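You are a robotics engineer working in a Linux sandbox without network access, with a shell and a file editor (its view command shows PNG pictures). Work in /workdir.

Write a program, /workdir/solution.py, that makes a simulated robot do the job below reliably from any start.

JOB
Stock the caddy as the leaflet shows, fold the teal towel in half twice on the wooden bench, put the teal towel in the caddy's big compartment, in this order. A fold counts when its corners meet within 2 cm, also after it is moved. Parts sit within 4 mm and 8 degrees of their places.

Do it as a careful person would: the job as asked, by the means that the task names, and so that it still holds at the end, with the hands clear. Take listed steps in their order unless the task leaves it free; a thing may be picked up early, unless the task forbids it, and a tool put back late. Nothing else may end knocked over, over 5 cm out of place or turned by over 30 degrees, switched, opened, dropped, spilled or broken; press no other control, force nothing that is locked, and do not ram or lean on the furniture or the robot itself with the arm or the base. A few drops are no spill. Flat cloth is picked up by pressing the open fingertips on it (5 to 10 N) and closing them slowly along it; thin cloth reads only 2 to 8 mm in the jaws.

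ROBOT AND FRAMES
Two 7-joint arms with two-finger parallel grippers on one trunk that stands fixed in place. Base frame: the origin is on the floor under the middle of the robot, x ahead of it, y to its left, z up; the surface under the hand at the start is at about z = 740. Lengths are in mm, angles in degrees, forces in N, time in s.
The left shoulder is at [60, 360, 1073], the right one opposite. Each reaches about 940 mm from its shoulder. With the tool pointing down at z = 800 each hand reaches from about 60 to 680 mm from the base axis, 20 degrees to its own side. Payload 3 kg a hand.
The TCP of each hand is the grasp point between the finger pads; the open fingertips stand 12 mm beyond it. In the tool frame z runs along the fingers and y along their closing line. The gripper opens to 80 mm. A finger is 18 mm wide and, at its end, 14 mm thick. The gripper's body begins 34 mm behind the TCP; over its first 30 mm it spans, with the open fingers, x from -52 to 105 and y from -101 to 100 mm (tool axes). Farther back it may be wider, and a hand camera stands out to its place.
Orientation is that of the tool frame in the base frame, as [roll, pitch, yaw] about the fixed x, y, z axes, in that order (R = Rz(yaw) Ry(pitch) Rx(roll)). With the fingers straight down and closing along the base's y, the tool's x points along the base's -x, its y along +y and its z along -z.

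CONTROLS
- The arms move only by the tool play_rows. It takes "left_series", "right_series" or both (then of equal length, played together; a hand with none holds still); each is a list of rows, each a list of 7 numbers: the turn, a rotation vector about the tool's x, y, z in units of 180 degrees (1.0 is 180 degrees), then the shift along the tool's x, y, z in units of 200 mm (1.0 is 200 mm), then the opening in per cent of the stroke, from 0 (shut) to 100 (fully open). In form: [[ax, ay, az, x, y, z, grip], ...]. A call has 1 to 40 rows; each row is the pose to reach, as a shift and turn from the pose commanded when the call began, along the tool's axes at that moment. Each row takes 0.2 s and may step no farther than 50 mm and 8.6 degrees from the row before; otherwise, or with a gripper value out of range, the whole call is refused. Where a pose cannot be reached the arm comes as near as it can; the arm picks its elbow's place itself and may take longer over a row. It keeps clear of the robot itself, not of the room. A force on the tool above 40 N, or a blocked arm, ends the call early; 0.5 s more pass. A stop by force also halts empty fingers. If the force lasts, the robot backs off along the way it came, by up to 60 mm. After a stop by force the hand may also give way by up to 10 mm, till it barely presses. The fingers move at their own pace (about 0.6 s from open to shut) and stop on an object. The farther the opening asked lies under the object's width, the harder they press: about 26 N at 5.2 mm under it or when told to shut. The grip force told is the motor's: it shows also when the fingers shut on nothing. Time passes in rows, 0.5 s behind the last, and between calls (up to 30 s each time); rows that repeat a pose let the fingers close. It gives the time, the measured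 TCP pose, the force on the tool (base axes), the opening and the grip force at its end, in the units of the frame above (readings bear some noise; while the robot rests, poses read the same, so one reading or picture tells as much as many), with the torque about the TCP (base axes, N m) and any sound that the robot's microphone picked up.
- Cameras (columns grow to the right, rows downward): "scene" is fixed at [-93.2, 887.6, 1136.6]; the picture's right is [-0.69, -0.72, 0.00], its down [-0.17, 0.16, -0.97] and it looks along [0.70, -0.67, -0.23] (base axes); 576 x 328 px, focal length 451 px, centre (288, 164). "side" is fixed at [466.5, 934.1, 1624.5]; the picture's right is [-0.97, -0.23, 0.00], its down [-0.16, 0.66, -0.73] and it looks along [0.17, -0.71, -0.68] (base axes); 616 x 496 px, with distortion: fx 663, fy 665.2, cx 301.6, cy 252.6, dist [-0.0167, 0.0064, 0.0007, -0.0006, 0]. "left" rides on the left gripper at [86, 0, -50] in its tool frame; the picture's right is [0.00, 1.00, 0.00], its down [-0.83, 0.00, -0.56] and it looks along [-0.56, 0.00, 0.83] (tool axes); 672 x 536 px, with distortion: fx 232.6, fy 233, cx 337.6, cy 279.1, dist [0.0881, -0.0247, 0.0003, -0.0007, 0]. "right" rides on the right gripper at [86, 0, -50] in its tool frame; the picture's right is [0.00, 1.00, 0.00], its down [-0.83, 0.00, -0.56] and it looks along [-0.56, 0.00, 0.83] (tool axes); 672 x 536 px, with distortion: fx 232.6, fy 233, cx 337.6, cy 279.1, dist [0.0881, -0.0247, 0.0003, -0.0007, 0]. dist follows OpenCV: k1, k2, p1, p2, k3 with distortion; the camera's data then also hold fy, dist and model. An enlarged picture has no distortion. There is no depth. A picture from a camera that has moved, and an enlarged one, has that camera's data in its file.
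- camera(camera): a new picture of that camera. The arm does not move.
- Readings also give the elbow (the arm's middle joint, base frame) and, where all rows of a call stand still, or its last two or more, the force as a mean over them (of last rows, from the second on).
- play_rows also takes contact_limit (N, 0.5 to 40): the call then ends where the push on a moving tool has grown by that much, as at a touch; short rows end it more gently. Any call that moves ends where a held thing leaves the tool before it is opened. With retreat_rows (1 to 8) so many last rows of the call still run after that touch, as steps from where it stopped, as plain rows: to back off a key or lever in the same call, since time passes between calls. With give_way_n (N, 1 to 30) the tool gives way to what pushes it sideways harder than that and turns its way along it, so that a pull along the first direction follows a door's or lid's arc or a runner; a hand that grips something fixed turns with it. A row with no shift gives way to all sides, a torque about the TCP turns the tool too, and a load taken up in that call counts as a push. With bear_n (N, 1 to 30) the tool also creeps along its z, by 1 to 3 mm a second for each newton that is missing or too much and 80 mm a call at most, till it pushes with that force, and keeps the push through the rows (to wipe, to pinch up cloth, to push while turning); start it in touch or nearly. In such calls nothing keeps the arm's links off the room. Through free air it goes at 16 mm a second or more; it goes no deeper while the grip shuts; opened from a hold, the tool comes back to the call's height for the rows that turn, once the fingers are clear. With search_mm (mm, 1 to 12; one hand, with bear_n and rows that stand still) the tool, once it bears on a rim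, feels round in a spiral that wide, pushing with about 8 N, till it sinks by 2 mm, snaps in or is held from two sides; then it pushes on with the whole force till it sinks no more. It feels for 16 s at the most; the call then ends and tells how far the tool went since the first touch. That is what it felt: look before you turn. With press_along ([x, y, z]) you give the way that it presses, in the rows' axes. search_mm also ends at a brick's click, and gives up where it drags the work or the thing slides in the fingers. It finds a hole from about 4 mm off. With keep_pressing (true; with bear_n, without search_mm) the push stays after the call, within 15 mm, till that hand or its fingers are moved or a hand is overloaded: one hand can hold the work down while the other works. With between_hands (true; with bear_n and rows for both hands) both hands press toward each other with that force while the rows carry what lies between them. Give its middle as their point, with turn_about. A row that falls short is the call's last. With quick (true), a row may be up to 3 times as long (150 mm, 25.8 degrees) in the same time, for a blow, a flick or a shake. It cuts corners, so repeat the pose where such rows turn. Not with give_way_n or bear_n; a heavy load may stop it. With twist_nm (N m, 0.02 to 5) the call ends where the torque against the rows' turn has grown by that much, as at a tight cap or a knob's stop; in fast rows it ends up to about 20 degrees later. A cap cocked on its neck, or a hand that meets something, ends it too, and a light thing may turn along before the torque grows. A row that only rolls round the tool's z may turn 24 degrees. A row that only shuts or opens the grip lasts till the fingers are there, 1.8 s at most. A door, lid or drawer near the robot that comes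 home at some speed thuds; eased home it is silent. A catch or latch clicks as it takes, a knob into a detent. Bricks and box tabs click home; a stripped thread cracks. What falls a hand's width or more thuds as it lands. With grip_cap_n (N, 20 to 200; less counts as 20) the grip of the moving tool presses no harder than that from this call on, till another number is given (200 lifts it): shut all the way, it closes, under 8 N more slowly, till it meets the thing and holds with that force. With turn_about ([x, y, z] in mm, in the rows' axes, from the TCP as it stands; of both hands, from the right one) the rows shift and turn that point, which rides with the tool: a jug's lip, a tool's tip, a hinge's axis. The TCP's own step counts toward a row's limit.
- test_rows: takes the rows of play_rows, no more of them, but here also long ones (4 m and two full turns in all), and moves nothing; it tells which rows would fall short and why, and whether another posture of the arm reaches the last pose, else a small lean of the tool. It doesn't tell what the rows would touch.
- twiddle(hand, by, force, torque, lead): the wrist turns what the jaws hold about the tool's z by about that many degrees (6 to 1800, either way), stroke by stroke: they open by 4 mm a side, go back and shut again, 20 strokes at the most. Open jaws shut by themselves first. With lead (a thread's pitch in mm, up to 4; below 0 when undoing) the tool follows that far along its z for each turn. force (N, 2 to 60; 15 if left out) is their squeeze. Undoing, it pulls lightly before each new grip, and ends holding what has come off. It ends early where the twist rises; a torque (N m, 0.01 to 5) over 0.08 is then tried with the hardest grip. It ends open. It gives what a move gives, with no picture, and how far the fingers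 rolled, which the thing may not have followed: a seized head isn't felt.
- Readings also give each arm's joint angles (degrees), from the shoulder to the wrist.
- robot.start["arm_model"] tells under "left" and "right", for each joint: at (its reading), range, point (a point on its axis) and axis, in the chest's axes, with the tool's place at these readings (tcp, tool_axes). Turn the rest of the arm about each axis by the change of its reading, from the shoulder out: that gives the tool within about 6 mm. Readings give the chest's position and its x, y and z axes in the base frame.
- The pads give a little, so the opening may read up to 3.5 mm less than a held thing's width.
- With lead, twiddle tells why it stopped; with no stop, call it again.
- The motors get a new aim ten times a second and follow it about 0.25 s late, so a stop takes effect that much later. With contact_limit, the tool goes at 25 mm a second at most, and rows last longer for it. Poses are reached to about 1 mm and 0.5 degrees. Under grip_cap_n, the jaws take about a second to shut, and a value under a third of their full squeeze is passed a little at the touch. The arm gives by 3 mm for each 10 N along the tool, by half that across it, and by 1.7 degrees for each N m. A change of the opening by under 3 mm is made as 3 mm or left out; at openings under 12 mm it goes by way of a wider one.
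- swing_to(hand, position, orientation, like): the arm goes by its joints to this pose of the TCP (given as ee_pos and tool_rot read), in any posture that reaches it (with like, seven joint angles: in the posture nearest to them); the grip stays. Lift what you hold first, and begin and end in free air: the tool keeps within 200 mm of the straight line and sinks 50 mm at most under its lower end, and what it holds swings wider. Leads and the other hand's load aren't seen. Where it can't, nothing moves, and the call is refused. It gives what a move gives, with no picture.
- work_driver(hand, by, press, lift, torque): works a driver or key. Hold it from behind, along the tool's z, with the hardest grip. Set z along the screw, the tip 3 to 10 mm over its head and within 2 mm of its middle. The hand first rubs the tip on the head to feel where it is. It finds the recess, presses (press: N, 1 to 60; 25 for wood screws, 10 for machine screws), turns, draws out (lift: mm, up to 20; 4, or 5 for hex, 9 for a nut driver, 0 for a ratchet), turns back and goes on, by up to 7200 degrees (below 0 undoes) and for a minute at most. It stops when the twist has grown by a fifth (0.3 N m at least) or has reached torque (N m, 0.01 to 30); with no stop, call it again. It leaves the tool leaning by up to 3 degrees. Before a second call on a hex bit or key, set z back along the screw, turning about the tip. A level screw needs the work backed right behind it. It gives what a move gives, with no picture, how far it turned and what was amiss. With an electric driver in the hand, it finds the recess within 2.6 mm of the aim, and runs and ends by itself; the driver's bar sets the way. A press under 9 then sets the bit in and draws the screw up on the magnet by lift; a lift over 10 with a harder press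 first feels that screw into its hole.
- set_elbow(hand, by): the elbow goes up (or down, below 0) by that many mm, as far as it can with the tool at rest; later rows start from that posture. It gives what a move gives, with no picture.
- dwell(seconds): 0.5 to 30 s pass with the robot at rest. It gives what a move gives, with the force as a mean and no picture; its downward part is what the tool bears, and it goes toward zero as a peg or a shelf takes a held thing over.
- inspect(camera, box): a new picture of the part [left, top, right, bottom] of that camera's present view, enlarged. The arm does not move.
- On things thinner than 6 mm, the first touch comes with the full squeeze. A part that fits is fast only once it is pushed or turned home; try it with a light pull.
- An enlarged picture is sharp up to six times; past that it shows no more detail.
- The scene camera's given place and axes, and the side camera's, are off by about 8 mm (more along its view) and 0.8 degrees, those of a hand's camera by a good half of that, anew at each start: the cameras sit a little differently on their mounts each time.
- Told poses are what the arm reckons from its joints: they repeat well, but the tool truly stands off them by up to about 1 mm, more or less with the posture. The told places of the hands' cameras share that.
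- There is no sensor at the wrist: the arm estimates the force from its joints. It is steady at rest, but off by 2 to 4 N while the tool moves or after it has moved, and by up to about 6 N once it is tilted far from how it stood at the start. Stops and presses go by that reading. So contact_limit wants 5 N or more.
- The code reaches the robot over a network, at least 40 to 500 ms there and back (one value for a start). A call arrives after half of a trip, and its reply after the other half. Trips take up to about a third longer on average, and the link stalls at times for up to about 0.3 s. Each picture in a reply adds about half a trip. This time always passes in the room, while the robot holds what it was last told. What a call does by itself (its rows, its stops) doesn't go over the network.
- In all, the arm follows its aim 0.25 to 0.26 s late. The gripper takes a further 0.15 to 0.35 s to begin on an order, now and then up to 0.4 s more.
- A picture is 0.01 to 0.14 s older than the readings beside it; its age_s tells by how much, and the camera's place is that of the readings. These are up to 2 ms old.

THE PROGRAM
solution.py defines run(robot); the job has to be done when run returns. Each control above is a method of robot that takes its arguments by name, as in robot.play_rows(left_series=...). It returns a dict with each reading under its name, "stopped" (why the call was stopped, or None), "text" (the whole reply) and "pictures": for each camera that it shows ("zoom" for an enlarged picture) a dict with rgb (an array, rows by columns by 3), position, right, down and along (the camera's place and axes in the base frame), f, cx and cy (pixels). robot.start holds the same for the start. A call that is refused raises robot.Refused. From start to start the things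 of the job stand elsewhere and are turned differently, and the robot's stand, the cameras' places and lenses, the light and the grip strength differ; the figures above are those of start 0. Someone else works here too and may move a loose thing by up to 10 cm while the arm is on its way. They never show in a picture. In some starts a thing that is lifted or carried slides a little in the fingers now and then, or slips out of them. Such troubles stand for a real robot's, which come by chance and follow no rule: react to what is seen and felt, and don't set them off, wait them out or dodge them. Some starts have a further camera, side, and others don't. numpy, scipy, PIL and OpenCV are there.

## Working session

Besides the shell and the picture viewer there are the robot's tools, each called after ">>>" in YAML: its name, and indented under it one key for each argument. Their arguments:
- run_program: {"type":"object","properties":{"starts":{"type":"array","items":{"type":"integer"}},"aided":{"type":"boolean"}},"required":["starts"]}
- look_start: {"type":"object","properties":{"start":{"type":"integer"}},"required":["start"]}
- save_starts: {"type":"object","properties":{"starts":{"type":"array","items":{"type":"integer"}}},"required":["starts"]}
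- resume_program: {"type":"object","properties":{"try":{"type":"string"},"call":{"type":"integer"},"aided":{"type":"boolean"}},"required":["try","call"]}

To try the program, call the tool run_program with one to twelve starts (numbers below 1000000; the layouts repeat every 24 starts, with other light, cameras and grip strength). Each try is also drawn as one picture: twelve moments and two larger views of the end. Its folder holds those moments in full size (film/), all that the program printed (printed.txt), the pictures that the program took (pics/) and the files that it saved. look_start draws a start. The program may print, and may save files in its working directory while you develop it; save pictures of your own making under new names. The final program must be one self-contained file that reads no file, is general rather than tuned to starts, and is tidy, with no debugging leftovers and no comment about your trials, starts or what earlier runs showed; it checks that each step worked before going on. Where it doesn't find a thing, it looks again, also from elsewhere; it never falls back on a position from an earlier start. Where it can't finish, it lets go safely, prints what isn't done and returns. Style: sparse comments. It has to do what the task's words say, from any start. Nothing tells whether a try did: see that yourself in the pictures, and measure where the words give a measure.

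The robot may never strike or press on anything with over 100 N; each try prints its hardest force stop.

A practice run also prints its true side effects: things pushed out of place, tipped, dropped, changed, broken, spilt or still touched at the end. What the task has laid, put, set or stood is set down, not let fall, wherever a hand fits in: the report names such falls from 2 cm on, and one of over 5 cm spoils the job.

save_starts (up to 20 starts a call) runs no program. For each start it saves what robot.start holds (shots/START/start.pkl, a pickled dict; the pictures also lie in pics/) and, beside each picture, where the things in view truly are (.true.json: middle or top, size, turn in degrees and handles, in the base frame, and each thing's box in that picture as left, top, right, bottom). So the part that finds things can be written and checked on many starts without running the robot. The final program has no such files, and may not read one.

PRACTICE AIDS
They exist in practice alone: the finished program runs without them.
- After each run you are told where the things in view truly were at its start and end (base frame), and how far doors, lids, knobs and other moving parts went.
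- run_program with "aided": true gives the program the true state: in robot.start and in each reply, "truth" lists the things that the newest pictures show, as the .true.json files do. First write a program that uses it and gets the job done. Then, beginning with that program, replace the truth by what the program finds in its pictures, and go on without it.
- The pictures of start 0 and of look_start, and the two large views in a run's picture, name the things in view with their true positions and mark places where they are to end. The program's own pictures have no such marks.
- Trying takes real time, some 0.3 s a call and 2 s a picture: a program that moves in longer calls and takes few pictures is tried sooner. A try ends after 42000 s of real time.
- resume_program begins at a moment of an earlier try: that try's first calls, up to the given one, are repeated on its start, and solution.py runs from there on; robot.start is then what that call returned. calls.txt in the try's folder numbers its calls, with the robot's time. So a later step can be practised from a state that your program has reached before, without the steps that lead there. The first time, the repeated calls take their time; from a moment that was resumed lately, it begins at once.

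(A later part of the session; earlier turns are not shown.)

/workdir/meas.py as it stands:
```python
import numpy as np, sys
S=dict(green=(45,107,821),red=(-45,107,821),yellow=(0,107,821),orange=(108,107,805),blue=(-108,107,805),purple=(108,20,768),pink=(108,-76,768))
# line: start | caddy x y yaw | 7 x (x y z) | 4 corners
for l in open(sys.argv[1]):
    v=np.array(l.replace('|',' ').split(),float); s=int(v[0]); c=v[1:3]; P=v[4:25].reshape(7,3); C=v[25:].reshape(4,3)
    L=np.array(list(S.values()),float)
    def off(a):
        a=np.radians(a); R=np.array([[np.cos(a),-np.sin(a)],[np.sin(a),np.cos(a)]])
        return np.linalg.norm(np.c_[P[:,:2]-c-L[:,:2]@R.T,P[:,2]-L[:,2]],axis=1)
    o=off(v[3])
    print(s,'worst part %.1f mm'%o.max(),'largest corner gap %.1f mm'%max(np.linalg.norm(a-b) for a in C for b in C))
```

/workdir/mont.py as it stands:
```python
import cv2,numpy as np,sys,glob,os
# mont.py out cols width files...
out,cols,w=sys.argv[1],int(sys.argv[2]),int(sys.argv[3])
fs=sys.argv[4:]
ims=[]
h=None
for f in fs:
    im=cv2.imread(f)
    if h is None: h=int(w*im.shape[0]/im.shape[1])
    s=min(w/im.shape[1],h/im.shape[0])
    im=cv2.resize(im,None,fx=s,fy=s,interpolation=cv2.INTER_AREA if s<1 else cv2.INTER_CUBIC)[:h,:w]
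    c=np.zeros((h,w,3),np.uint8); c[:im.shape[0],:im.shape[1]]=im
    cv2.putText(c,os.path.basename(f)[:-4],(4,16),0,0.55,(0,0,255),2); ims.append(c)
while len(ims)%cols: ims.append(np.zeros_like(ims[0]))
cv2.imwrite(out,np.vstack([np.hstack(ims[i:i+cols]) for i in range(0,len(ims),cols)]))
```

View /tmp/ends069.png

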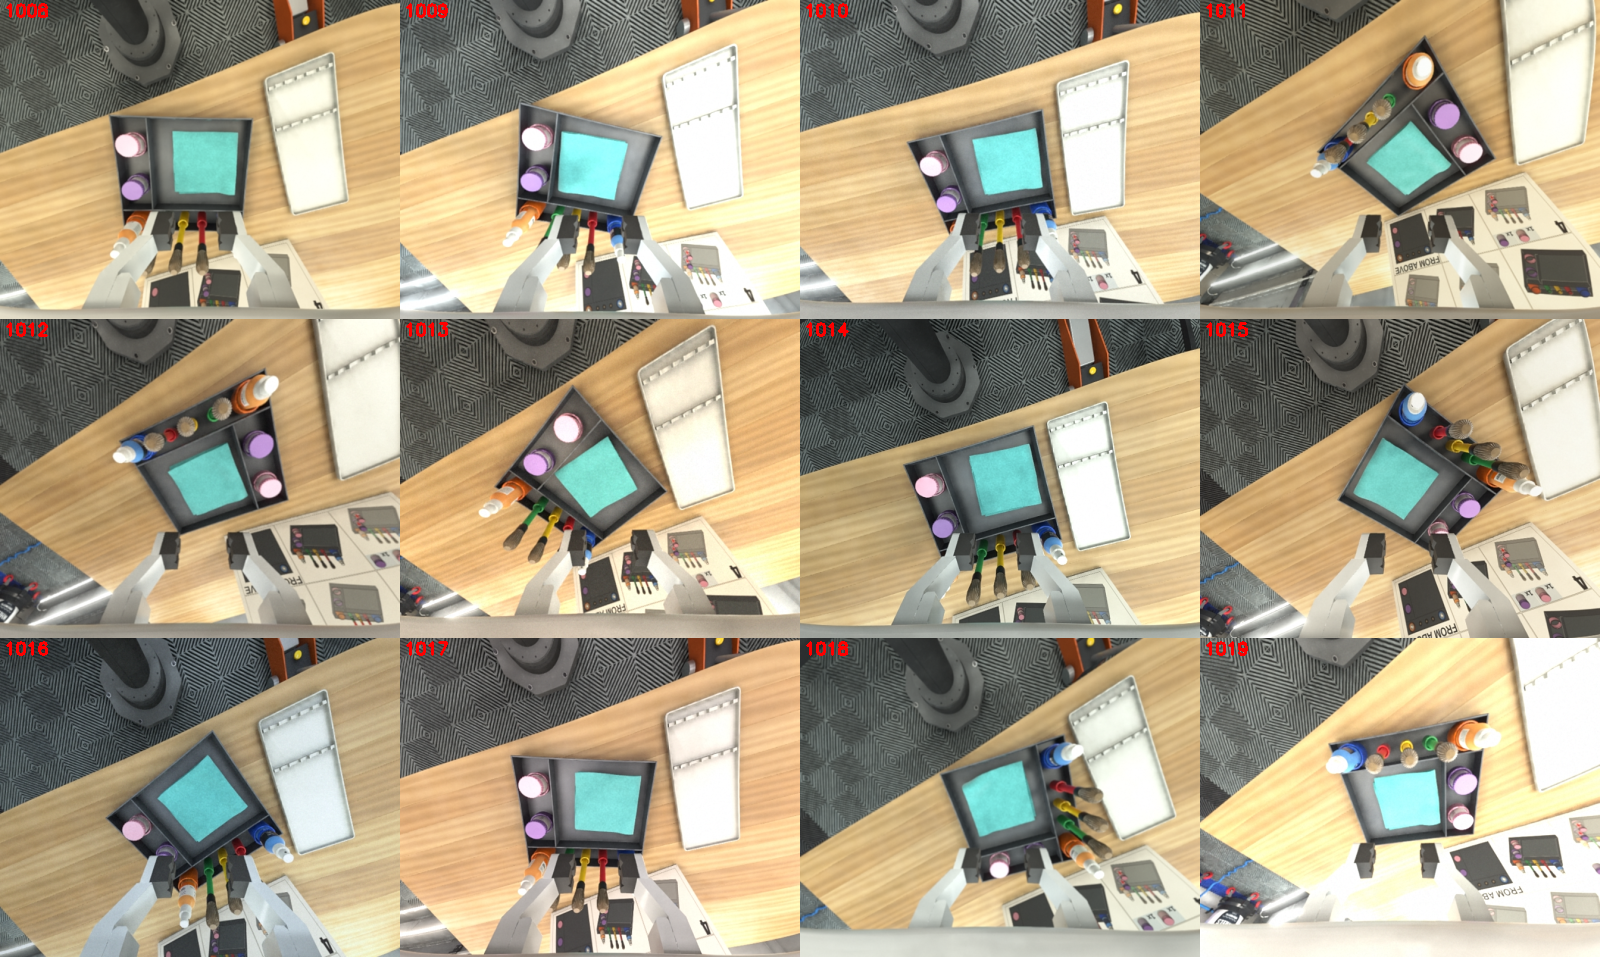

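>>> run_program:
  starts: [1020,1021,1022,1023,1024,1025,1026,1027,1028,1029,1030,1031]
  aided: false

```text
start 1020: the program ran to its end; ended at 557 s after 291 calls; force stops 0; side effects: none; picture: runs/070_start1020/film.png
truly, at the start (base frame, mm): grey caddy middle [728.0, 109.0, 762.0], turned -178.0 degrees; green brush middle [652.0, 425.0, 758.0], turned -90.0 degrees; red brush middle [652.0, 385.0, 758.0], turned -90.0 degrees; yellow brush middle [652.0, 345.0, 758.0], turned -90.0 degrees; orange bottle middle [881.0, 508.0, 801.0], turned 46.0 degrees; blue bottle middle [858.0, 351.0, 805.0], turned -90.0 degrees; purple jar middle [784.0, 349.0, 768.0], turned -90.0 degrees; pink jar middle [784.0, 421.0, 768.0], turned -90.0 degrees; teal towel middle [719.0, -330.0, 763.0], its own corners [[733.0, -319.0, 741.0], [799.0, -386.0, 741.0], [743.0, -368.0, 787.0], [608.0, -233.0, 741.0]], 31% lying open; wooden bench top [930.0, 150.0, 740.0], turned -90.0 degrees; caddy's big compartment top [762.0, 138.0, 744.0], turned -178.0 degrees; white drying tray middle [730.0, 385.0, 749.0], turned -90.0 degrees
truly, at the end (base frame, mm): grey caddy middle [693.0, 110.0, 762.0], turned -178.0 degrees; green brush middle [652.0, 1.0, 821.0], turned -175.0 degrees; red brush middle [743.0, 5.0, 821.0], turned -162.0 degrees; yellow brush middle [697.0, 4.0, 821.0], turned -165.0 degrees; orange bottle middle [589.0, -2.0, 805.0], turned -16.0 degrees; blue bottle middle [804.0, 8.0, 805.0], turned -95.0 degrees; purple jar middle [586.0, 86.0, 768.0], turned -71.0 degrees; pink jar middle [582.0, 182.0, 768.0], turned -51.0 degrees; teal towel middle [713.0, 140.0, 748.0], its own corners [[778.0, 213.0, 749.0], [784.0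, 210.0, 748.0], [783.0, 210.0, 746.0], [775.0, 210.0, 745.0]], 27% lying open; wooden bench top [930.0, 150.0, 740.0], turned -90.0 degrees; caddy's big compartment top [727.0, 139.0, 744.0], turned -178.0 degrees; white drying tray middle [730.0, 385.0, 749.0], turned -90.0 degrees; caddy leaflet middle [1033.0, 139.0, 873.0], turned -97.0 degrees
Done: the caddy is stocked, and the towel lies folded in its big compartment.

start 1021: the program ran to its end; ended at 915 s after 446 calls; force stops 0; side effects: none; picture: runs/070_start1021/film.png
truly, at the start (base frame, mm): grey caddy middle [702.0, 123.0, 762.0], turned -78.0 degrees; green brush middle [652.0, 425.0, 758.0], turned -90.0 degrees; red brush middle [652.0, 385.0, 758.0], turned -90.0 degrees; yellow brush middle [652.0, 345.0, 758.0], turned -90.0 degrees; orange bottle middle [853.0, 527.0, 801.0], turned 115.0 degrees; blue bottle middle [858.0, 351.0, 805.0], turned -90.0 degrees; purple jar middle [784.0, 349.0, 768.0], turned -90.0 degrees; pink jar middle [784.0, 421.0, 768.0], turned -90.0 degrees; teal towel middle [670.0, -252.0, 761.0], its own corners [[688.0, -242.0, 741.0], [750.0, -299.0, 741.0], [687.0, -294.0, 800.0], [565.0, -172.0, 741.0]], 29% lying open; wooden bench top [930.0, 150.0, 740.0], turned -90.0 degrees; caddy's big compartment top [668.0, 152.0, 744.0], turned -78.0 degrees; white drying tray middle [730.0, 385.0, 749.0], turned -90.0 degrees
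truly, at the end (base frame, mm): grey caddy middle [700.0, 123.0, 762.0], turned -78.0 degrees; green brush middle [815.0, 101.0, 821.0], turned -127.0 degrees; red brush middle [795.0, 189.0, 821.0], turned -85.0 degrees; yellow brush middle [805.0, 146.0, 821.0], turned -124.0 degrees; orange bottle middle [827.0, 39.0, 805.0], turned 72.0 degrees; blue bottle middle [781.0, 251.0, 805.0], turned -97.0 degrees; purple jar middle [741.0, 22.0, 768.0], turned -152.0 degrees; pink jar middle [648.0, 1.0, 768.0], turned -108.0 degrees; teal towel middle [660.0, 171.0, 748.0], its own corners [[745.0, 119.0, 745.0], [743.0, 126.0, 750.0], [740.0, 109.0, 748.0], [741.0, 114.0, 746.0]], 27% lying open; wooden bench top [930.0, 150.0, 740.0], turned -90.0 degrees; caddy's big compartment top [665.0, 151.0, 744.0], turned -78.0 degrees; white drying tray middle [730.0, 385.0, 749.0], turned -90.0 degrees; caddy leaflet middle [1044.0, 279.0, 873.0], turned -97.0 degrees
Done: the caddy is stocked, and the towel lies folded in its big compartment.

start 1022: the program ran to its end; ended at 607 s after 308 calls; force stops 0; side effects: none; picture: runs/070_start1022/film.png
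truly, at the start (base frame, mm): grey caddy middle [720.0, 16.0, 762.0], turned -79.0 degrees; green brush middle [652.0, 325.0, 758.0], turned -90.0 degrees; red brush middle [652.0, 285.0, 758.0], turned -90.0 degrees; yellow brush middle [652.0, 245.0, 758.0], turned -90.0 degrees; orange bottle middle [887.0, 391.0, 801.0], turned 49.0 degrees; blue bottle middle [858.0, 251.0, 805.0], turned -90.0 degrees; purple jar middle [784.0, 249.0, 768.0], turned -90.0 degrees; pink jar middle [784.0, 321.0, 768.0], turned -90.0 degrees; teal towel middle [744.0, -402.0, 759.0], its own corners [[762.0, -409.0, 741.0], [774.0, -503.0, 741.0], [735.0, -454.0, 781.0], [688.0, -275.0, 741.0]], 31% lying open; wooden bench top [930.0, 50.0, 740.0], turned -90.0 degrees; caddy's big compartment top [686.0, 45.0, 744.0], turned -79.0 degrees; white drying tray middle [730.0, 285.0, 749.0], turned -90.0 degrees
truly, at the end (base frame, mm): grey caddy middle [718.0, 16.0, 762.0], turned -79.0 degrees; green brush middle [831.0, -8.0, 821.0], turned -143.0 degrees; red brush middle [814.0, 80.0, 821.0], turned -93.0 degrees; yellow brush middle [823.0, 36.0, 821.0], turned -132.0 degrees; orange bottle middle [843.0, -71.0, 805.0], turned -70.0 degrees; blue bottle middle [803.0, 142.0, 805.0], turned -98.0 degrees; purple jar middle [758.0, -87.0, 768.0], turned -69.0 degrees; pink jar middle [664.0, -104.0, 768.0], turned -107.0 degrees; teal towel middle [685.0, 57.0, 748.0], its own corners [[764.0, -4.0, 751.0], [765.0, -3.0, 746.0], [765.0, 5.0, 745.0], [766.0, 0.0, 752.0]], 27% lying open; wooden bench top [930.0, 50.0, 740.0], turned -90.0 degrees; caddy's big compartment top [684.0, 45.0, 744.0], turned -79.0 degrees; white drying tray middle [730.0, 284.0, 749.0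], turned -90.0 degrees; caddy leaflet middle [1061.0, -2.0, 873.0], turned -81.0 degrees
Done: the caddy is stocked, and the towel lies folded in its big compartment.

start 1023: the program ran to its end; ended at 708 s after 334 calls; force stops 0; side effects: none; picture: runs/070_start1023/film.png
truly, at the start (base frame, mm): grey caddy middle [738.0, -65.0, 762.0], turned 142.0 degrees; green brush middle [652.0, 275.0, 758.0], turned -90.0 degrees; red brush middle [652.0, 235.0, 758.0], turned -90.0 degrees; yellow brush middle [652.0, 195.0, 758.0], turned -90.0 degrees; orange bottle middle [932.0, 357.0, 801.0], turned -46.0 degrees; blue bottle middle [858.0, 201.0, 805.0], turned -90.0 degrees; purple jar middle [784.0, 199.0, 768.0], turned -90.0 degrees; pink jar middle [784.0, 271.0, 768.0], turned -90.0 degrees; teal towel middle [680.0, -484.0, 761.0], its own corners [[697.0, -478.0, 742.0], [758.0, -556.0, 741.0], [713.0, -519.0, 796.0], [566.0, -396.0, 741.0]], 30% lying open; wooden bench top [930.0, 0.0, 740.0], turned -90.0 degrees; caddy's big compartment top [782.0, -65.0, 744.0], turned 142.0 degrees; white drying tray middle [730.0, 235.0, 749.0], turned -90.0 degrees
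truly, at the end (base frame, mm): grey caddy middle [738.0, -67.0, 762.0], turned 142.0 degrees; green brush middle [637.0, -124.0, 821.0], turned 140.0 degrees; red brush middle [707.0, -179.0, 821.0], turned 176.0 degrees; yellow brush middle [672.0, -151.0, 821.0], turned -163.0 degrees; orange bottle middle [587.0, -85.0, 805.0], turned -148.0 degrees; blue bottle middle [756.0, -218.0, 805.0], turned 169.0 degrees; purple jar middle [642.0, -16.0, 768.0], turned -131.0 degrees; pink jar middle [700.0, 60.0, 768.0], turned -72.0 degrees; teal towel middle [769.0, -53.0, 748.0], its own corners [[864.0, -40.0, 745.0], [866.0, -38.0, 751.0], [870.0, -46.0, 749.0], [865.0, -44.0, 746.0]], 28% lying open; wooden bench top [930.0, 0.0, 740.0], turned -90.0 degrees; caddy's big compartment top [783.0, -66.0, 744.0], turned 142.0 degrees; white drying tray middle [730.0, 234.0, 749.0], turned -90.0 degrees; caddy leaflet middle [1070.0, -1.0, 873.0], turned -94.0 degrees
Done: the caddy is stocked, and the towel lies folded in its big compartment.

start 1024: the program ran to its end; ended at 805 s after 337 calls; force stops 0; side effects: none; picture: runs/070_start1024/film.png
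truly, at the start (base frame, mm): grey caddy middle [730.0, -27.0, 762.0], turned 8.0 degrees; green brush middle [652.0, 325.0, 758.0], turned -90.0 degrees; red brush middle [652.0, 285.0, 758.0], turned -90.0 degrees; yellow brush middle [652.0, 245.0, 758.0], turned -90.0 degrees; orange bottle middle [858.0, 319.0, 805.0], turned -90.0 degrees; blue bottle middle [845.0, 202.0, 801.0], turned -33.0 degrees; purple jar middle [784.0, 249.0, 768.0], turned -90.0 degrees; pink jar middle [784.0, 321.0, 768.0], turned -90.0 degrees; teal towel middle [712.0, -384.0, 760.0], its own corners [[727.0, -360.0, 741.0], [802.0, -414.0, 754.0], [753.0, -421.0, 765.0], [597.0, -332.0, 741.0]], 31% lying open; wooden bench top [930.0, 50.0, 740.0], turned -90.0 degrees; caddy's big compartment top [699.0, -59.0, 744.0], turned 8.0 degrees; white drying tray middle [730.0, 285.0, 749.0], turned -90.0 degrees
truly, at the end (base frame, mm): grey caddy middle [730.0, -27.0, 762.0], turned 8.0 degrees; green brush middle [759.0, 85.0, 821.0], turned -148.0 degrees; red brush middle [671.0, 74.0, 821.0], turned -143.0 degrees; yellow brush middle [715.0, 79.0, 821.0], turned -140.0 degrees; orange bottle middle [821.0, 94.0, 805.0], turned -87.0 degrees; blue bottle middle [609.0, 65.0, 805.0], turned -41.0 degrees; purple jar middle [835.0, 7.0, 768.0], turned -128.0 degrees; pink jar middle [847.0, -87.0, 768.0], turned -6.0 degrees; teal towel middle [684.0, -60.0, 748.0], its own corners [[753.0, 13.0, 749.0], [749.0, 14.0, 746.0], [743.0, 20.0, 745.0], [744.0, 14.0, 749.0]], 27% lying open; wooden bench top [930.0, 50.0, 740.0], turned -90.0 degrees; caddy's big compartment top [699.0, -59.0, 744.0], turned 8.0 degrees; white drying tray middle [730.0, 284.0, 749.0], turned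 -90.0 degrees; caddy leaflet middle [1033.0, -7.0, 873.0], turned -84.0 degrees
Done: the caddy is stocked, and the towel lies folded in its big compartment.

start 1025: the program ran to its end; ended at 520 s after 284 calls; force stops 0; side effects: none; picture: runs/070_start1025/film.png
truly, at the start (base frame, mm): grey caddy middle [741.0, -44.0, 762.0], turned -121.0 degrees; green brush middle [652.0, 275.0, 758.0], turned -90.0 degrees; red brush middle [652.0, 235.0, 758.0], turned -90.0 degrees; yellow brush middle [652.0, 195.0, 758.0], turned -90.0 degrees; orange bottle middle [864.0, 347.0, 801.0], turned -133.0 degrees; blue bottle middle [858.0, 201.0, 805.0], turned -90.0 degrees; purple jar middle [784.0, 199.0, 768.0], turned -90.0 degrees; pink jar middle [784.0, 271.0, 768.0], turned -90.0 degrees; teal towel middle [769.0, -411.0, 761.0], its own corners [[787.0, -422.0, 741.0], [771.0, -494.0, 742.0], [802.0, -441.0, 789.0], [708.0, -292.0, 741.0]], 26% lying open; wooden bench top [930.0, 0.0, 740.0], turned -90.0 degrees; caddy's big compartment top [736.0, 0.0, 744.0], turned -121.0 degrees; white drying tray middle [730.0, 235.0, 749.0], turned -90.0 degrees
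truly, at the end (base frame, mm): grey caddy middle [722.0, -43.0, 762.0], turned -121.0 degrees; green brush middle [790.0, -137.0, 821.0], turned -133.0 degrees; red brush middle [837.0, -60.0, 821.0], turned -147.0 degrees; yellow brush middle [813.0, -99.0, 821.0], turned -134.0 degrees; orange bottle middle [758.0, -191.0, 805.0], turned -90.0 degrees; blue bottle middle [868.0, -6.0, 805.0], turned -159.0 degrees; purple jar middle [682.0, -145.0, 768.0], turned -26.0 degrees; pink jar middle [599.0, -96.0, 768.0], turned -141.0 degrees; teal towel middle [706.0, -7.0, 748.0], its own corners [[680.0, 85.0, 745.0], [681.0, 88.0, 750.0], [684.0, 91.0, 748.0], [685.0, 86.0, 746.0]], 27% lying open; wooden bench top [930.0, 0.0, 740.0], turned -90.0 degrees; caddy's big compartment top [716.0, 2.0, 744.0], turned -121.0 degrees; white drying tray middle [730.0, 234.0, 749.0], turned -90.0 degrees; caddy leaflet middle [1056.0, 29.0, 873.0], turned -87.0 degrees
Done: the caddy is stocked, and the towel lies folded in its big compartment.

start 1026: the program ran to its end; ended at 630 s after 311 calls; force stops 0; side effects: none; picture: runs/070_start1026/film.png
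truly, at the start (base frame, mm): grey caddy middle [738.0, -57.0, 762.0], turned 124.0 degrees; green brush middle [652.0, 275.0, 758.0], turned -90.0 degrees; red brush middle [652.0, 235.0, 758.0], turned -90.0 degrees; yellow brush middle [652.0, 195.0, 758.0], turned -90.0 degrees; orange bottle middle [839.0, 383.0, 801.0], turned 124.0 degrees; blue bottle middle [858.0, 201.0, 805.0], turned -90.0 degrees; purple jar middle [784.0, 199.0, 768.0], turned -90.0 degrees; pink jar middle [784.0, 271.0, 768.0], turned -90.0 degrees; teal towel middle [714.0, -494.0, 761.0], its own corners [[724.0, -475.0, 741.0], [806.0, -534.0, 741.0], [747.0, -526.0, 787.0], [582.0, -446.0, 741.0]], 31% lying open; wooden bench top [930.0, 0.0, 740.0], turned -90.0 degrees; caddy's big compartment top [780.0, -71.0, 744.0], turned 124.0 degrees; white drying tray middle [730.0, 235.0, 749.0], turned -90.0 degrees
truly, at the end (base frame, mm): grey caddy middle [737.0, -57.0, 762.0], turned 124.0 degrees; green brush middle [624.0, -80.0, 821.0], turned -101.0 degrees; red brush middle [674.0, -154.0, 821.0], turned 167.0 degrees; yellow brush middle [648.0, -117.0, 821.0], turned -120.0 degrees; orange bottle middle [589.0, -27.0, 805.0], turned 158.0 degrees; blue bottle middle [709.0, -207.0, 805.0], turned 103.0 degrees; purple jar middle [661.0, 22.0, 768.0], turned -125.0 degrees; pink jar middle [740.0, 75.0, 768.0], turned -105.0 degrees; teal towel middle [773.0, -60.0, 748.0], its own corners [[871.0, -78.0, 749.0], [870.0, -87.0, 749.0], [869.0, -85.0, 747.0], [865.0, -80.0, 745.0]], 28% lying open; wooden bench top [930.0, 0.0, 740.0], turned -90.0 degrees; caddy's big compartment top [780.0, -70.0, 744.0], turned 124.0 degrees; white drying tray middle [730.0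, 234.0, 749.0], turned -90.0 degrees; caddy leaflet middle [1075.0, 63.0, 873.0], turned -98.0 degrees
Done: the caddy is stocked, and the towel lies folded in its big compartment.

start 1027: the program ran to its end; ended at 634 s after 334 calls; force stops 0; side effects: none; picture: runs/070_start1027/film.png
truly, at the start (base frame, mm): grey caddy middle [731.0, 67.0, 762.0], turned -169.0 degrees; green brush middle [652.0, 375.0, 758.0], turned -90.0 degrees; red brush middle [652.0, 335.0, 758.0], turned -90.0 degrees; yellow brush middle [652.0, 295.0, 758.0], turned -90.0 degrees; orange bottle middle [858.0, 369.0, 805.0], turned -90.0 degrees; blue bottle middle [861.0, 312.0, 805.0], turned -123.0 degrees; purple jar middle [784.0, 299.0, 768.0], turned -90.0 degrees; pink jar middle [784.0, 371.0, 768.0], turned -90.0 degrees; teal towel middle [672.0, -261.0, 761.0], its own corners [[682.0, -240.0, 741.0], [732.0, -328.0, 741.0], [714.0, -281.0, 787.0], [559.0, -172.0, 741.0]], 28% lying open; wooden bench top [930.0, 100.0, 740.0], turned -90.0 degrees; caddy's big compartment top [760.0, 101.0, 744.0], turned -169.0 degrees; white drying tray middle [730.0, 335.0, 749.0], turned -90.0 degrees
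truly, at the end (base frame, mm): grey caddy middle [697.0, 68.0, 762.0], turned -168.0 degrees; green brush middle [676.0, -47.0, 821.0], turned 99.0 degrees; red brush middle [764.0, -27.0, 821.0], turned 178.0 degrees; yellow brush middle [720.0, -37.0, 821.0], turned -157.0 degrees; orange bottle middle [614.0, -59.0, 805.0], turned -109.0 degrees; blue bottle middle [826.0, -14.0, 805.0], turned 119.0 degrees; purple jar middle [596.0, 25.0, 768.0], turned -118.0 degrees; pink jar middle [575.0, 119.0, 768.0], turned -44.0 degrees; teal towel middle [714.0, 102.0, 748.0], its own corners [[764.0, 189.0, 749.0], [765.0, 184.0, 746.0], [759.0, 188.0, 745.0], [766.0, 185.0, 750.0]], 27% lying open; wooden bench top [930.0, 100.0, 740.0], turned -90.0 degrees; caddy's big compartment top [726.0, 102.0, 744.0], turned -168.0 degrees; white drying tray middle [730.0, 334.0, 749.0], turned -90.0 degrees; caddy leaflet middle [1045.0, 128.0, 873.0], turned -81.0 degrees
Done: the caddy is stocked, and the towel lies folded in its big compartment.

start 1028: the program ran to its end; ended at 504 s after 275 calls; force stops 0; side effects: none; picture: runs/070_start1028/film.png
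truly, at the start (base frame, mm): grey caddy middle [748.0, 154.0, 762.0], turned -124.0 degrees; green brush middle [652.0, 475.0, 758.0], turned -90.0 degrees; red brush middle [652.0, 435.0, 758.0], turned -90.0 degrees; yellow brush middle [652.0, 395.0, 758.0], turned -90.0 degrees; orange bottle middle [855.0, 454.0, 805.0], turned -99.0 degrees; blue bottle middle [858.0, 401.0, 805.0], turned -90.0 degrees; purple jar middle [784.0, 399.0, 768.0], turned -90.0 degrees; pink jar middle [784.0, 471.0, 768.0], turned -90.0 degrees; teal towel middle [675.0, -214.0, 759.0], its own corners [[693.0, -212.0, 741.0], [728.0, -285.0, 741.0], [655.0, -281.0, 775.0], [610.0, -79.0, 741.0]], 32% lying open; wooden bench top [930.0, 200.0, 740.0], turned -90.0 degrees; caddy's big compartment top [744.0, 199.0, 744.0], turned -124.0 degrees; white drying tray middle [730.0, 435.0, 749.0], turned -90.0 degrees
truly, at the end (base frame, mm): grey caddy middle [747.0, 155.0, 762.0], turned -123.0 degrees; green brush middle [811.0, 58.0, 821.0], turned -130.0 degrees; red brush middle [861.0, 133.0, 821.0], turned -145.0 degrees; yellow brush middle [837.0, 96.0, 821.0], turned -117.0 degrees; orange bottle middle [777.0, 6.0, 805.0], turned -79.0 degrees; blue bottle middle [895.0, 187.0, 805.0], turned 165.0 degrees; purple jar middle [704.0, 55.0, 768.0], turned -100.0 degrees; pink jar middle [623.0, 108.0, 768.0], turned -150.0 degrees; teal towel middle [730.0, 181.0, 749.0], its own corners [[731.0, 253.0, 745.0], [701.0, 273.0, 748.0], [708.0, 280.0, 747.0], [709.0, 277.0, 745.0]], 27% lying open; wooden bench top [930.0, 200.0, 740.0], turned -90.0 degrees; caddy's big compartment top [743.0, 200.0, 744.0], turned -123.0 degrees; white drying tray middle [730.0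, 434.0, 749.0], turned -90.0 degrees; caddy leaflet middle [1063.0, 181.0, 873.0], turned -90.0 degrees
Done: the caddy is stocked, and the towel lies folded in its big compartment.

start 1029: the program ran to its end; ended at 590 s after 330 calls; force stops 1, the hardest at 40 N; side effects: none; picture: runs/070_start1029/film.png
truly, at the start (base frame, mm): grey caddy middle [729.0, 0.0, 762.0], turned -165.0 degrees; green brush middle [652.0, 325.0, 758.0], turned -90.0 degrees; red brush middle [652.0, 285.0, 758.0], turned -90.0 degrees; yellow brush middle [652.0, 245.0, 758.0], turned -90.0 degrees; orange bottle middle [902.0, 416.0, 801.0], turned 96.0 degrees; blue bottle middle [858.0, 251.0, 805.0], turned -90.0 degrees; purple jar middle [784.0, 249.0, 768.0], turned -90.0 degrees; pink jar middle [784.0, 321.0, 768.0], turned -90.0 degrees; teal towel middle [713.0, -405.0, 761.0], its own corners [[725.0, -366.0, 741.0], [786.0, -460.0, 741.0], [723.0, -458.0, 788.0], [601.0, -316.0, 741.0]], 31% lying open; wooden bench top [930.0, 50.0, 740.0], turned -90.0 degrees; caddy's big compartment top [756.0, 36.0, 744.0], turned -165.0 degrees
truly, at the end (base frame, mm): grey caddy middle [710.0, 1.0, 762.0], turned -165.0 degrees; green brush middle [695.0, -114.0, 821.0], turned -162.0 degrees; red brush middle [781.0, -90.0, 821.0], turned -140.0 degrees; yellow brush middle [738.0, -102.0, 821.0], turned -152.0 degrees; orange bottle middle [633.0, -131.0, 805.0], turned 52.0 degrees; blue bottle middle [841.0, -73.0, 805.0], turned -113.0 degrees; purple jar middle [612.0, -47.0, 768.0], turned -118.0 degrees; pink jar middle [586.0, 45.0, 768.0], turned 161.0 degrees; teal towel middle [721.0, 34.0, 748.0], its own corners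 [[767.0, 120.0, 749.0], [776.0, 118.0, 749.0], [776.0, 118.0, 746.0], [767.0, 116.0, 745.0]], 27% lying open; wooden bench top [930.0, 50.0, 740.0], turned -90.0 degrees; caddy's big compartment top [736.0, 37.0, 744.0], turned -165.0 degrees; white drying tray middle [731.0, 285.0, 749.0], turned -90.0 degrees; caddy leaflet middle [1039.0, 22.0, 873.0], turned -89.0 degrees
Done: the caddy is stocked, and the towel lies folded in its big compartment.

start 1030: the program ran to its end; ended at 549 s after 300 calls; force stops 0; side effects: none; picture: runs/070_start1030/film.png
truly, at the start (base frame, mm): grey caddy middle [702.0, 162.0, 762.0], turned -80.0 degrees; green brush middle [652.0, 475.0, 758.0], turned -90.0 degrees; red brush middle [652.0, 435.0, 758.0], turned -90.0 degrees; yellow brush middle [652.0, 395.0, 758.0], turned -90.0 degrees; orange bottle middle [825.0, 577.0, 801.0], turned 90.0 degrees; blue bottle middle [858.0, 401.0, 805.0], turned -90.0 degrees; purple jar middle [784.0, 399.0, 768.0], turned -90.0 degrees; pink jar middle [784.0, 471.0, 768.0], turned -90.0 degrees; teal towel middle [669.0, -221.0, 759.0], its own corners [[694.0, -191.0, 741.0], [755.0, -284.0, 741.0], [635.0, -312.0, 767.0], [578.0, -135.0, 741.0]], 35% lying open; wooden bench top [930.0, 200.0, 740.0], turned -90.0 degrees; caddy's big compartment top [668.0, 192.0, 744.0], turned -80.0 degrees; white drying tray middle [730.0, 435.0, 749.0], turned -90.0 degrees
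truly, at the end (base frame, mm): grey caddy middle [702.0, 162.0, 762.0], turned -80.0 degrees; green brush middle [814.0, 136.0, 821.0], turned -124.0 degrees; red brush middle [799.0, 224.0, 821.0], turned -87.0 degrees; yellow brush middle [808.0, 180.0, 821.0], turned -148.0 degrees; orange bottle middle [827.0, 74.0, 805.0], turned 54.0 degrees; blue bottle middle [788.0, 288.0, 805.0], turned -108.0 degrees; purple jar middle [739.0, 58.0, 768.0], turned -54.0 degrees; pink jar middle [645.0, 44.0, 768.0], turned -109.0 degrees; teal towel middle [666.0, 208.0, 748.0], its own corners [[746.0, 148.0, 747.0], [744.0, 149.0, 745.0], [749.0, 156.0, 745.0], [743.0, 155.0, 750.0]], 27% lying open; wooden bench top [930.0, 200.0, 740.0], turned -90.0 degrees; caddy's big compartment top [668.0, 192.0, 744.0], turned -80.0 degrees; white drying tray middle [730.0, 435.0, 749.0], turned -90.0 degrees; caddy leaflet middle [1060.0, 193.0, 873.0], turned -84.0 degrees
Done: the caddy is stocked, and the towel lies folded in its big compartment.

start 1031: the program ran to its end; ended at 622 s after 309 calls; force stops 0; side effects: none; picture: runs/070_start1031/film.png
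truly, at the start (base frame, mm): grey caddy middle [761.0, -15.0, 762.0], turned 80.0 degrees; green brush middle [652.0, 325.0, 758.0], turned -90.0 degrees; red brush middle [652.0, 285.0, 758.0], turned -90.0 degrees; yellow brush middle [652.0, 245.0, 758.0], turned -90.0 degrees; orange bottle middle [858.0, 319.0, 805.0], turned -90.0 degrees; blue bottle middle [858.0, 251.0, 805.0], turned -90.0 degrees; purple jar middle [784.0, 249.0, 768.0], turned -90.0 degrees; pink jar middle [784.0, 321.0, 768.0], turned -90.0 degrees; teal towel middle [675.0, -389.0, 760.0], its own corners [[693.0, -357.0, 744.0], [747.0, -450.0, 741.0], [688.0, -429.0, 793.0], [582.0, -299.0, 741.0]], 30% lying open; wooden bench top [930.0, 50.0, 740.0], turned -90.0 degrees; caddy's big compartment top [783.0, -55.0, 744.0], turned 80.0 degrees; white drying tray middle [730.0, 285.0, 749.0], turned -90.0 degrees
truly, at the end (base frame, mm): grey caddy middle [761.0, -15.0, 762.0], turned 80.0 degrees; green brush middle [664.0, 48.0, 821.0], turned -154.0 degrees; red brush middle [648.0, -40.0, 821.0], turned -158.0 degrees; yellow brush middle [657.0, 3.0, 821.0], turned -168.0 degrees; orange bottle middle [675.0, 111.0, 805.0], turned -120.0 degrees; blue bottle middle [638.0, -102.0, 805.0], turned -49.0 degrees; purple jar middle [760.0, 95.0, 768.0], turned -169.0 degrees; pink jar middle [856.0, 79.0, 768.0], turned -51.0 degrees; teal towel middle [785.0, -46.0, 748.0], its own corners [[848.0, -119.0, 745.0], [848.0, -122.0, 749.0], [841.0, -129.0, 749.0], [837.0, -125.0, 745.0]], 27% lying open; wooden bench top [930.0, 50.0, 740.0], turned -90.0 degrees; caddy's big compartment top [783.0, -54.0, 744.0], turned 80.0 degrees; caddy leaflet middle [1045.0, 58.0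, 873.0], turned -91.0 degrees; white drying tray middle [731.0, 284.0, 749.0], turned -90.0 degrees
Done: the caddy is stocked, and the towel lies folded in its big compartment.
```

```bash
cd /workdir && cat > m070.txt <<'E'
1020|693 110 -178|652 1 821 743 5 821 697 4 821 589 -2 805 804 8 805 586 86 768 582 182 768|778 213 749 784 210 748 783 210 746 775 210 745
1021|700 123 -78|815 101 821 795 189 821 805 146 821 827 39 805 781 251 805 741 22 768 648 1 768|745 119 745 743 126 750 740 109 748 741 114 746
1022|718 16 -79|831 -8 821 814 80 821 823 36 821 843 -71 805 803 142 805 758 -87 768 664 -104 768|764 -4 751 765 -3 746 765 5 745 766 0 752
1023|738 -67 142|637 -124 821 707 -179 821 672 -151 821 587 -85 805 756 -218 805 642 -16 768 700 60 768|864 -40 745 866 -38 751 870 -46 749 865 -44 746
1024|730 -27 8|759 85 821 671 74 821 715 79 821 821 94 805 609 65 805 835 7 768 847 -87 768|753 13 749 749 14 746 743 20 745 744 14 749
1025|722 -43 -121|790 -137 821 837 -60 821 813 -99 821 758 -191 805 868 -6 805 682 -145 768 599 -96 768|680 85 745 681 88 750 684 91 748 685 86 746
1026|737 -57 124|624 -80 821 674 -154 821 648 -117 821 589 -27 805 709 -207 805 661 22 768 740 75 768|871 -78 749 870 -87 749 869 -85 747 865 -80 745
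1027|697 68 -168|676 -47 821 764 -27 821 720 -37 821 614 -59 805 826 -14 805 596 25 768 575 119 768|764 189 749 765 184 746 759 188 745 766 185 750
1028|747 155 -123|811 58 821 861 133 821 837 96 821 777 6 805 895 187 805 704 55 768 623 108 768|731 253 745 701 273 748 708 280 747 709 277 745
1029|710 1 -165|695 -114 821 781 -90 821 738 -102 821 633 -131 805 841 -73 805 612 -47 768 586 45 768|767 120 749 776 118 749 776 118 746 767 116 745
1030|702 162 -80|814 136 821 799 224 821 808 180 821 827 74 805 788 288 805 739 58 768 645 44 768|746 148 747 744 149 745 749 156 745 743 155 750
1031|761 -15 80|664 48 821 648 -40 821 657 3 821 675 111 805 638 -102 805 760 95 768 856 79 768|848 -119 745 848 -122 749 841 -129 749 837 -125 745
E
python3 meas.py m070.txt; ls runs/070_start1028/pics/*.png | tail -22 | xargs -n1 basename | tr '\n' ' '; python3 mont.py /tmp/a.png 4 450 $(ls runs/070_start1028/pics/*.png | tail -16); tail -60 runs/070_start1028/calls.txt | tr '\n' ';'
```

```text
1020 worst part 1.3 mm largest corner gap 9.5 mm
1021 worst part 1.2 mm largest corner gap 17.4 mm
1022 worst part 1.5 mm largest corner gap 10.9 mm
1023 worst part 1.4 mm largest corner gap 9.4 mm
1024 worst part 1.4 mm largest corner gap 12.8 mm
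1025 worst part 2.3 mm largest corner gap 7.8 mm
1026 worst part 1.2 mm largest corner gap 9.5 mm
1027 worst part 1.2 mm largest corner gap 9.1 mm
1028 worst part 2.6 mm largest corner gap 36.2 mm
1029 worst part 1.7 mm largest corner gap 10.0 mm
1030 worst part 1.8 mm largest corner gap 8.8 mm
1031 worst part 1.6 mm largest corner gap 12.8 mm
227_right.png 233_left.png 234_right.png 237_left.png 238_right.png 243_left.png 244_right.png 253_right.png 258_right.png 262_right.png 264_right.png 267_right.png 275_right.png 281_right.png 285_right.png 290_right.png 295_right.png 297_right.png 301_left.png 305_left.png 308_left.png 316_left.png 216 382.3 s camera;217 382.7 s test_rows;218 384.5 s play_rows;219 386.0 s play_rows;220 388.0 s play_rows;221 388.1 s camera;222 390.0 s play_rows;223 391.1 s play_rows;224 393.2 s play_rows;225 393.3 s camera;226 395.5 s play_rows;227 395.6 s camera;228 397.3 s play_rows;229 401.5 s play_rows;230 401.7 s camera;231 405.3 s play_rows;232 407.6 s play_rows;233 409.2 s play_rows;234 410.6 s play_rows;235 412.0 s play_rows;236 414.4 s play_rows;237 414.5 s camera;238 420.9 s test_rows;239 425.2 s play_rows;240 427.3 s play_rows;241 429.4 s play_rows;242 429.5 s camera;243 434.6 s play_rows;244 435.6 s play_rows;245 438.5 s play_rows;246 438.6 s camera;247 439.0 s test_rows;248 441.8 s play_rows;249 443.2 s play_rows;250 445.3 s play_rows;251 445.4 s camera;252 447.5 s play_rows;253 448.5 s play_rows;254 450.6 s play_rows;255 450.7 s camera;256 453.3 s play_rows;257 453.4 s camera;258 459.1 s play_rows;259 464.4 s test_rows;260 470.7 s play_rows;261 470.8 s camera;262 472.3 s play_rows;263 476.6 s play_rows;264 476.7 s camera;265 479.6 s play_rows;266 486.8 s play_rows;267 486.9 s camera;268 489.8 s play_rows;269 495.2 s play_rows;270 496.9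 s play_rows;271 499.1 s play_rows;272 500.7 s play_rows;273 502.5 s play_rows;274 502.6 s camera;275 504.3 s play_rows;
```

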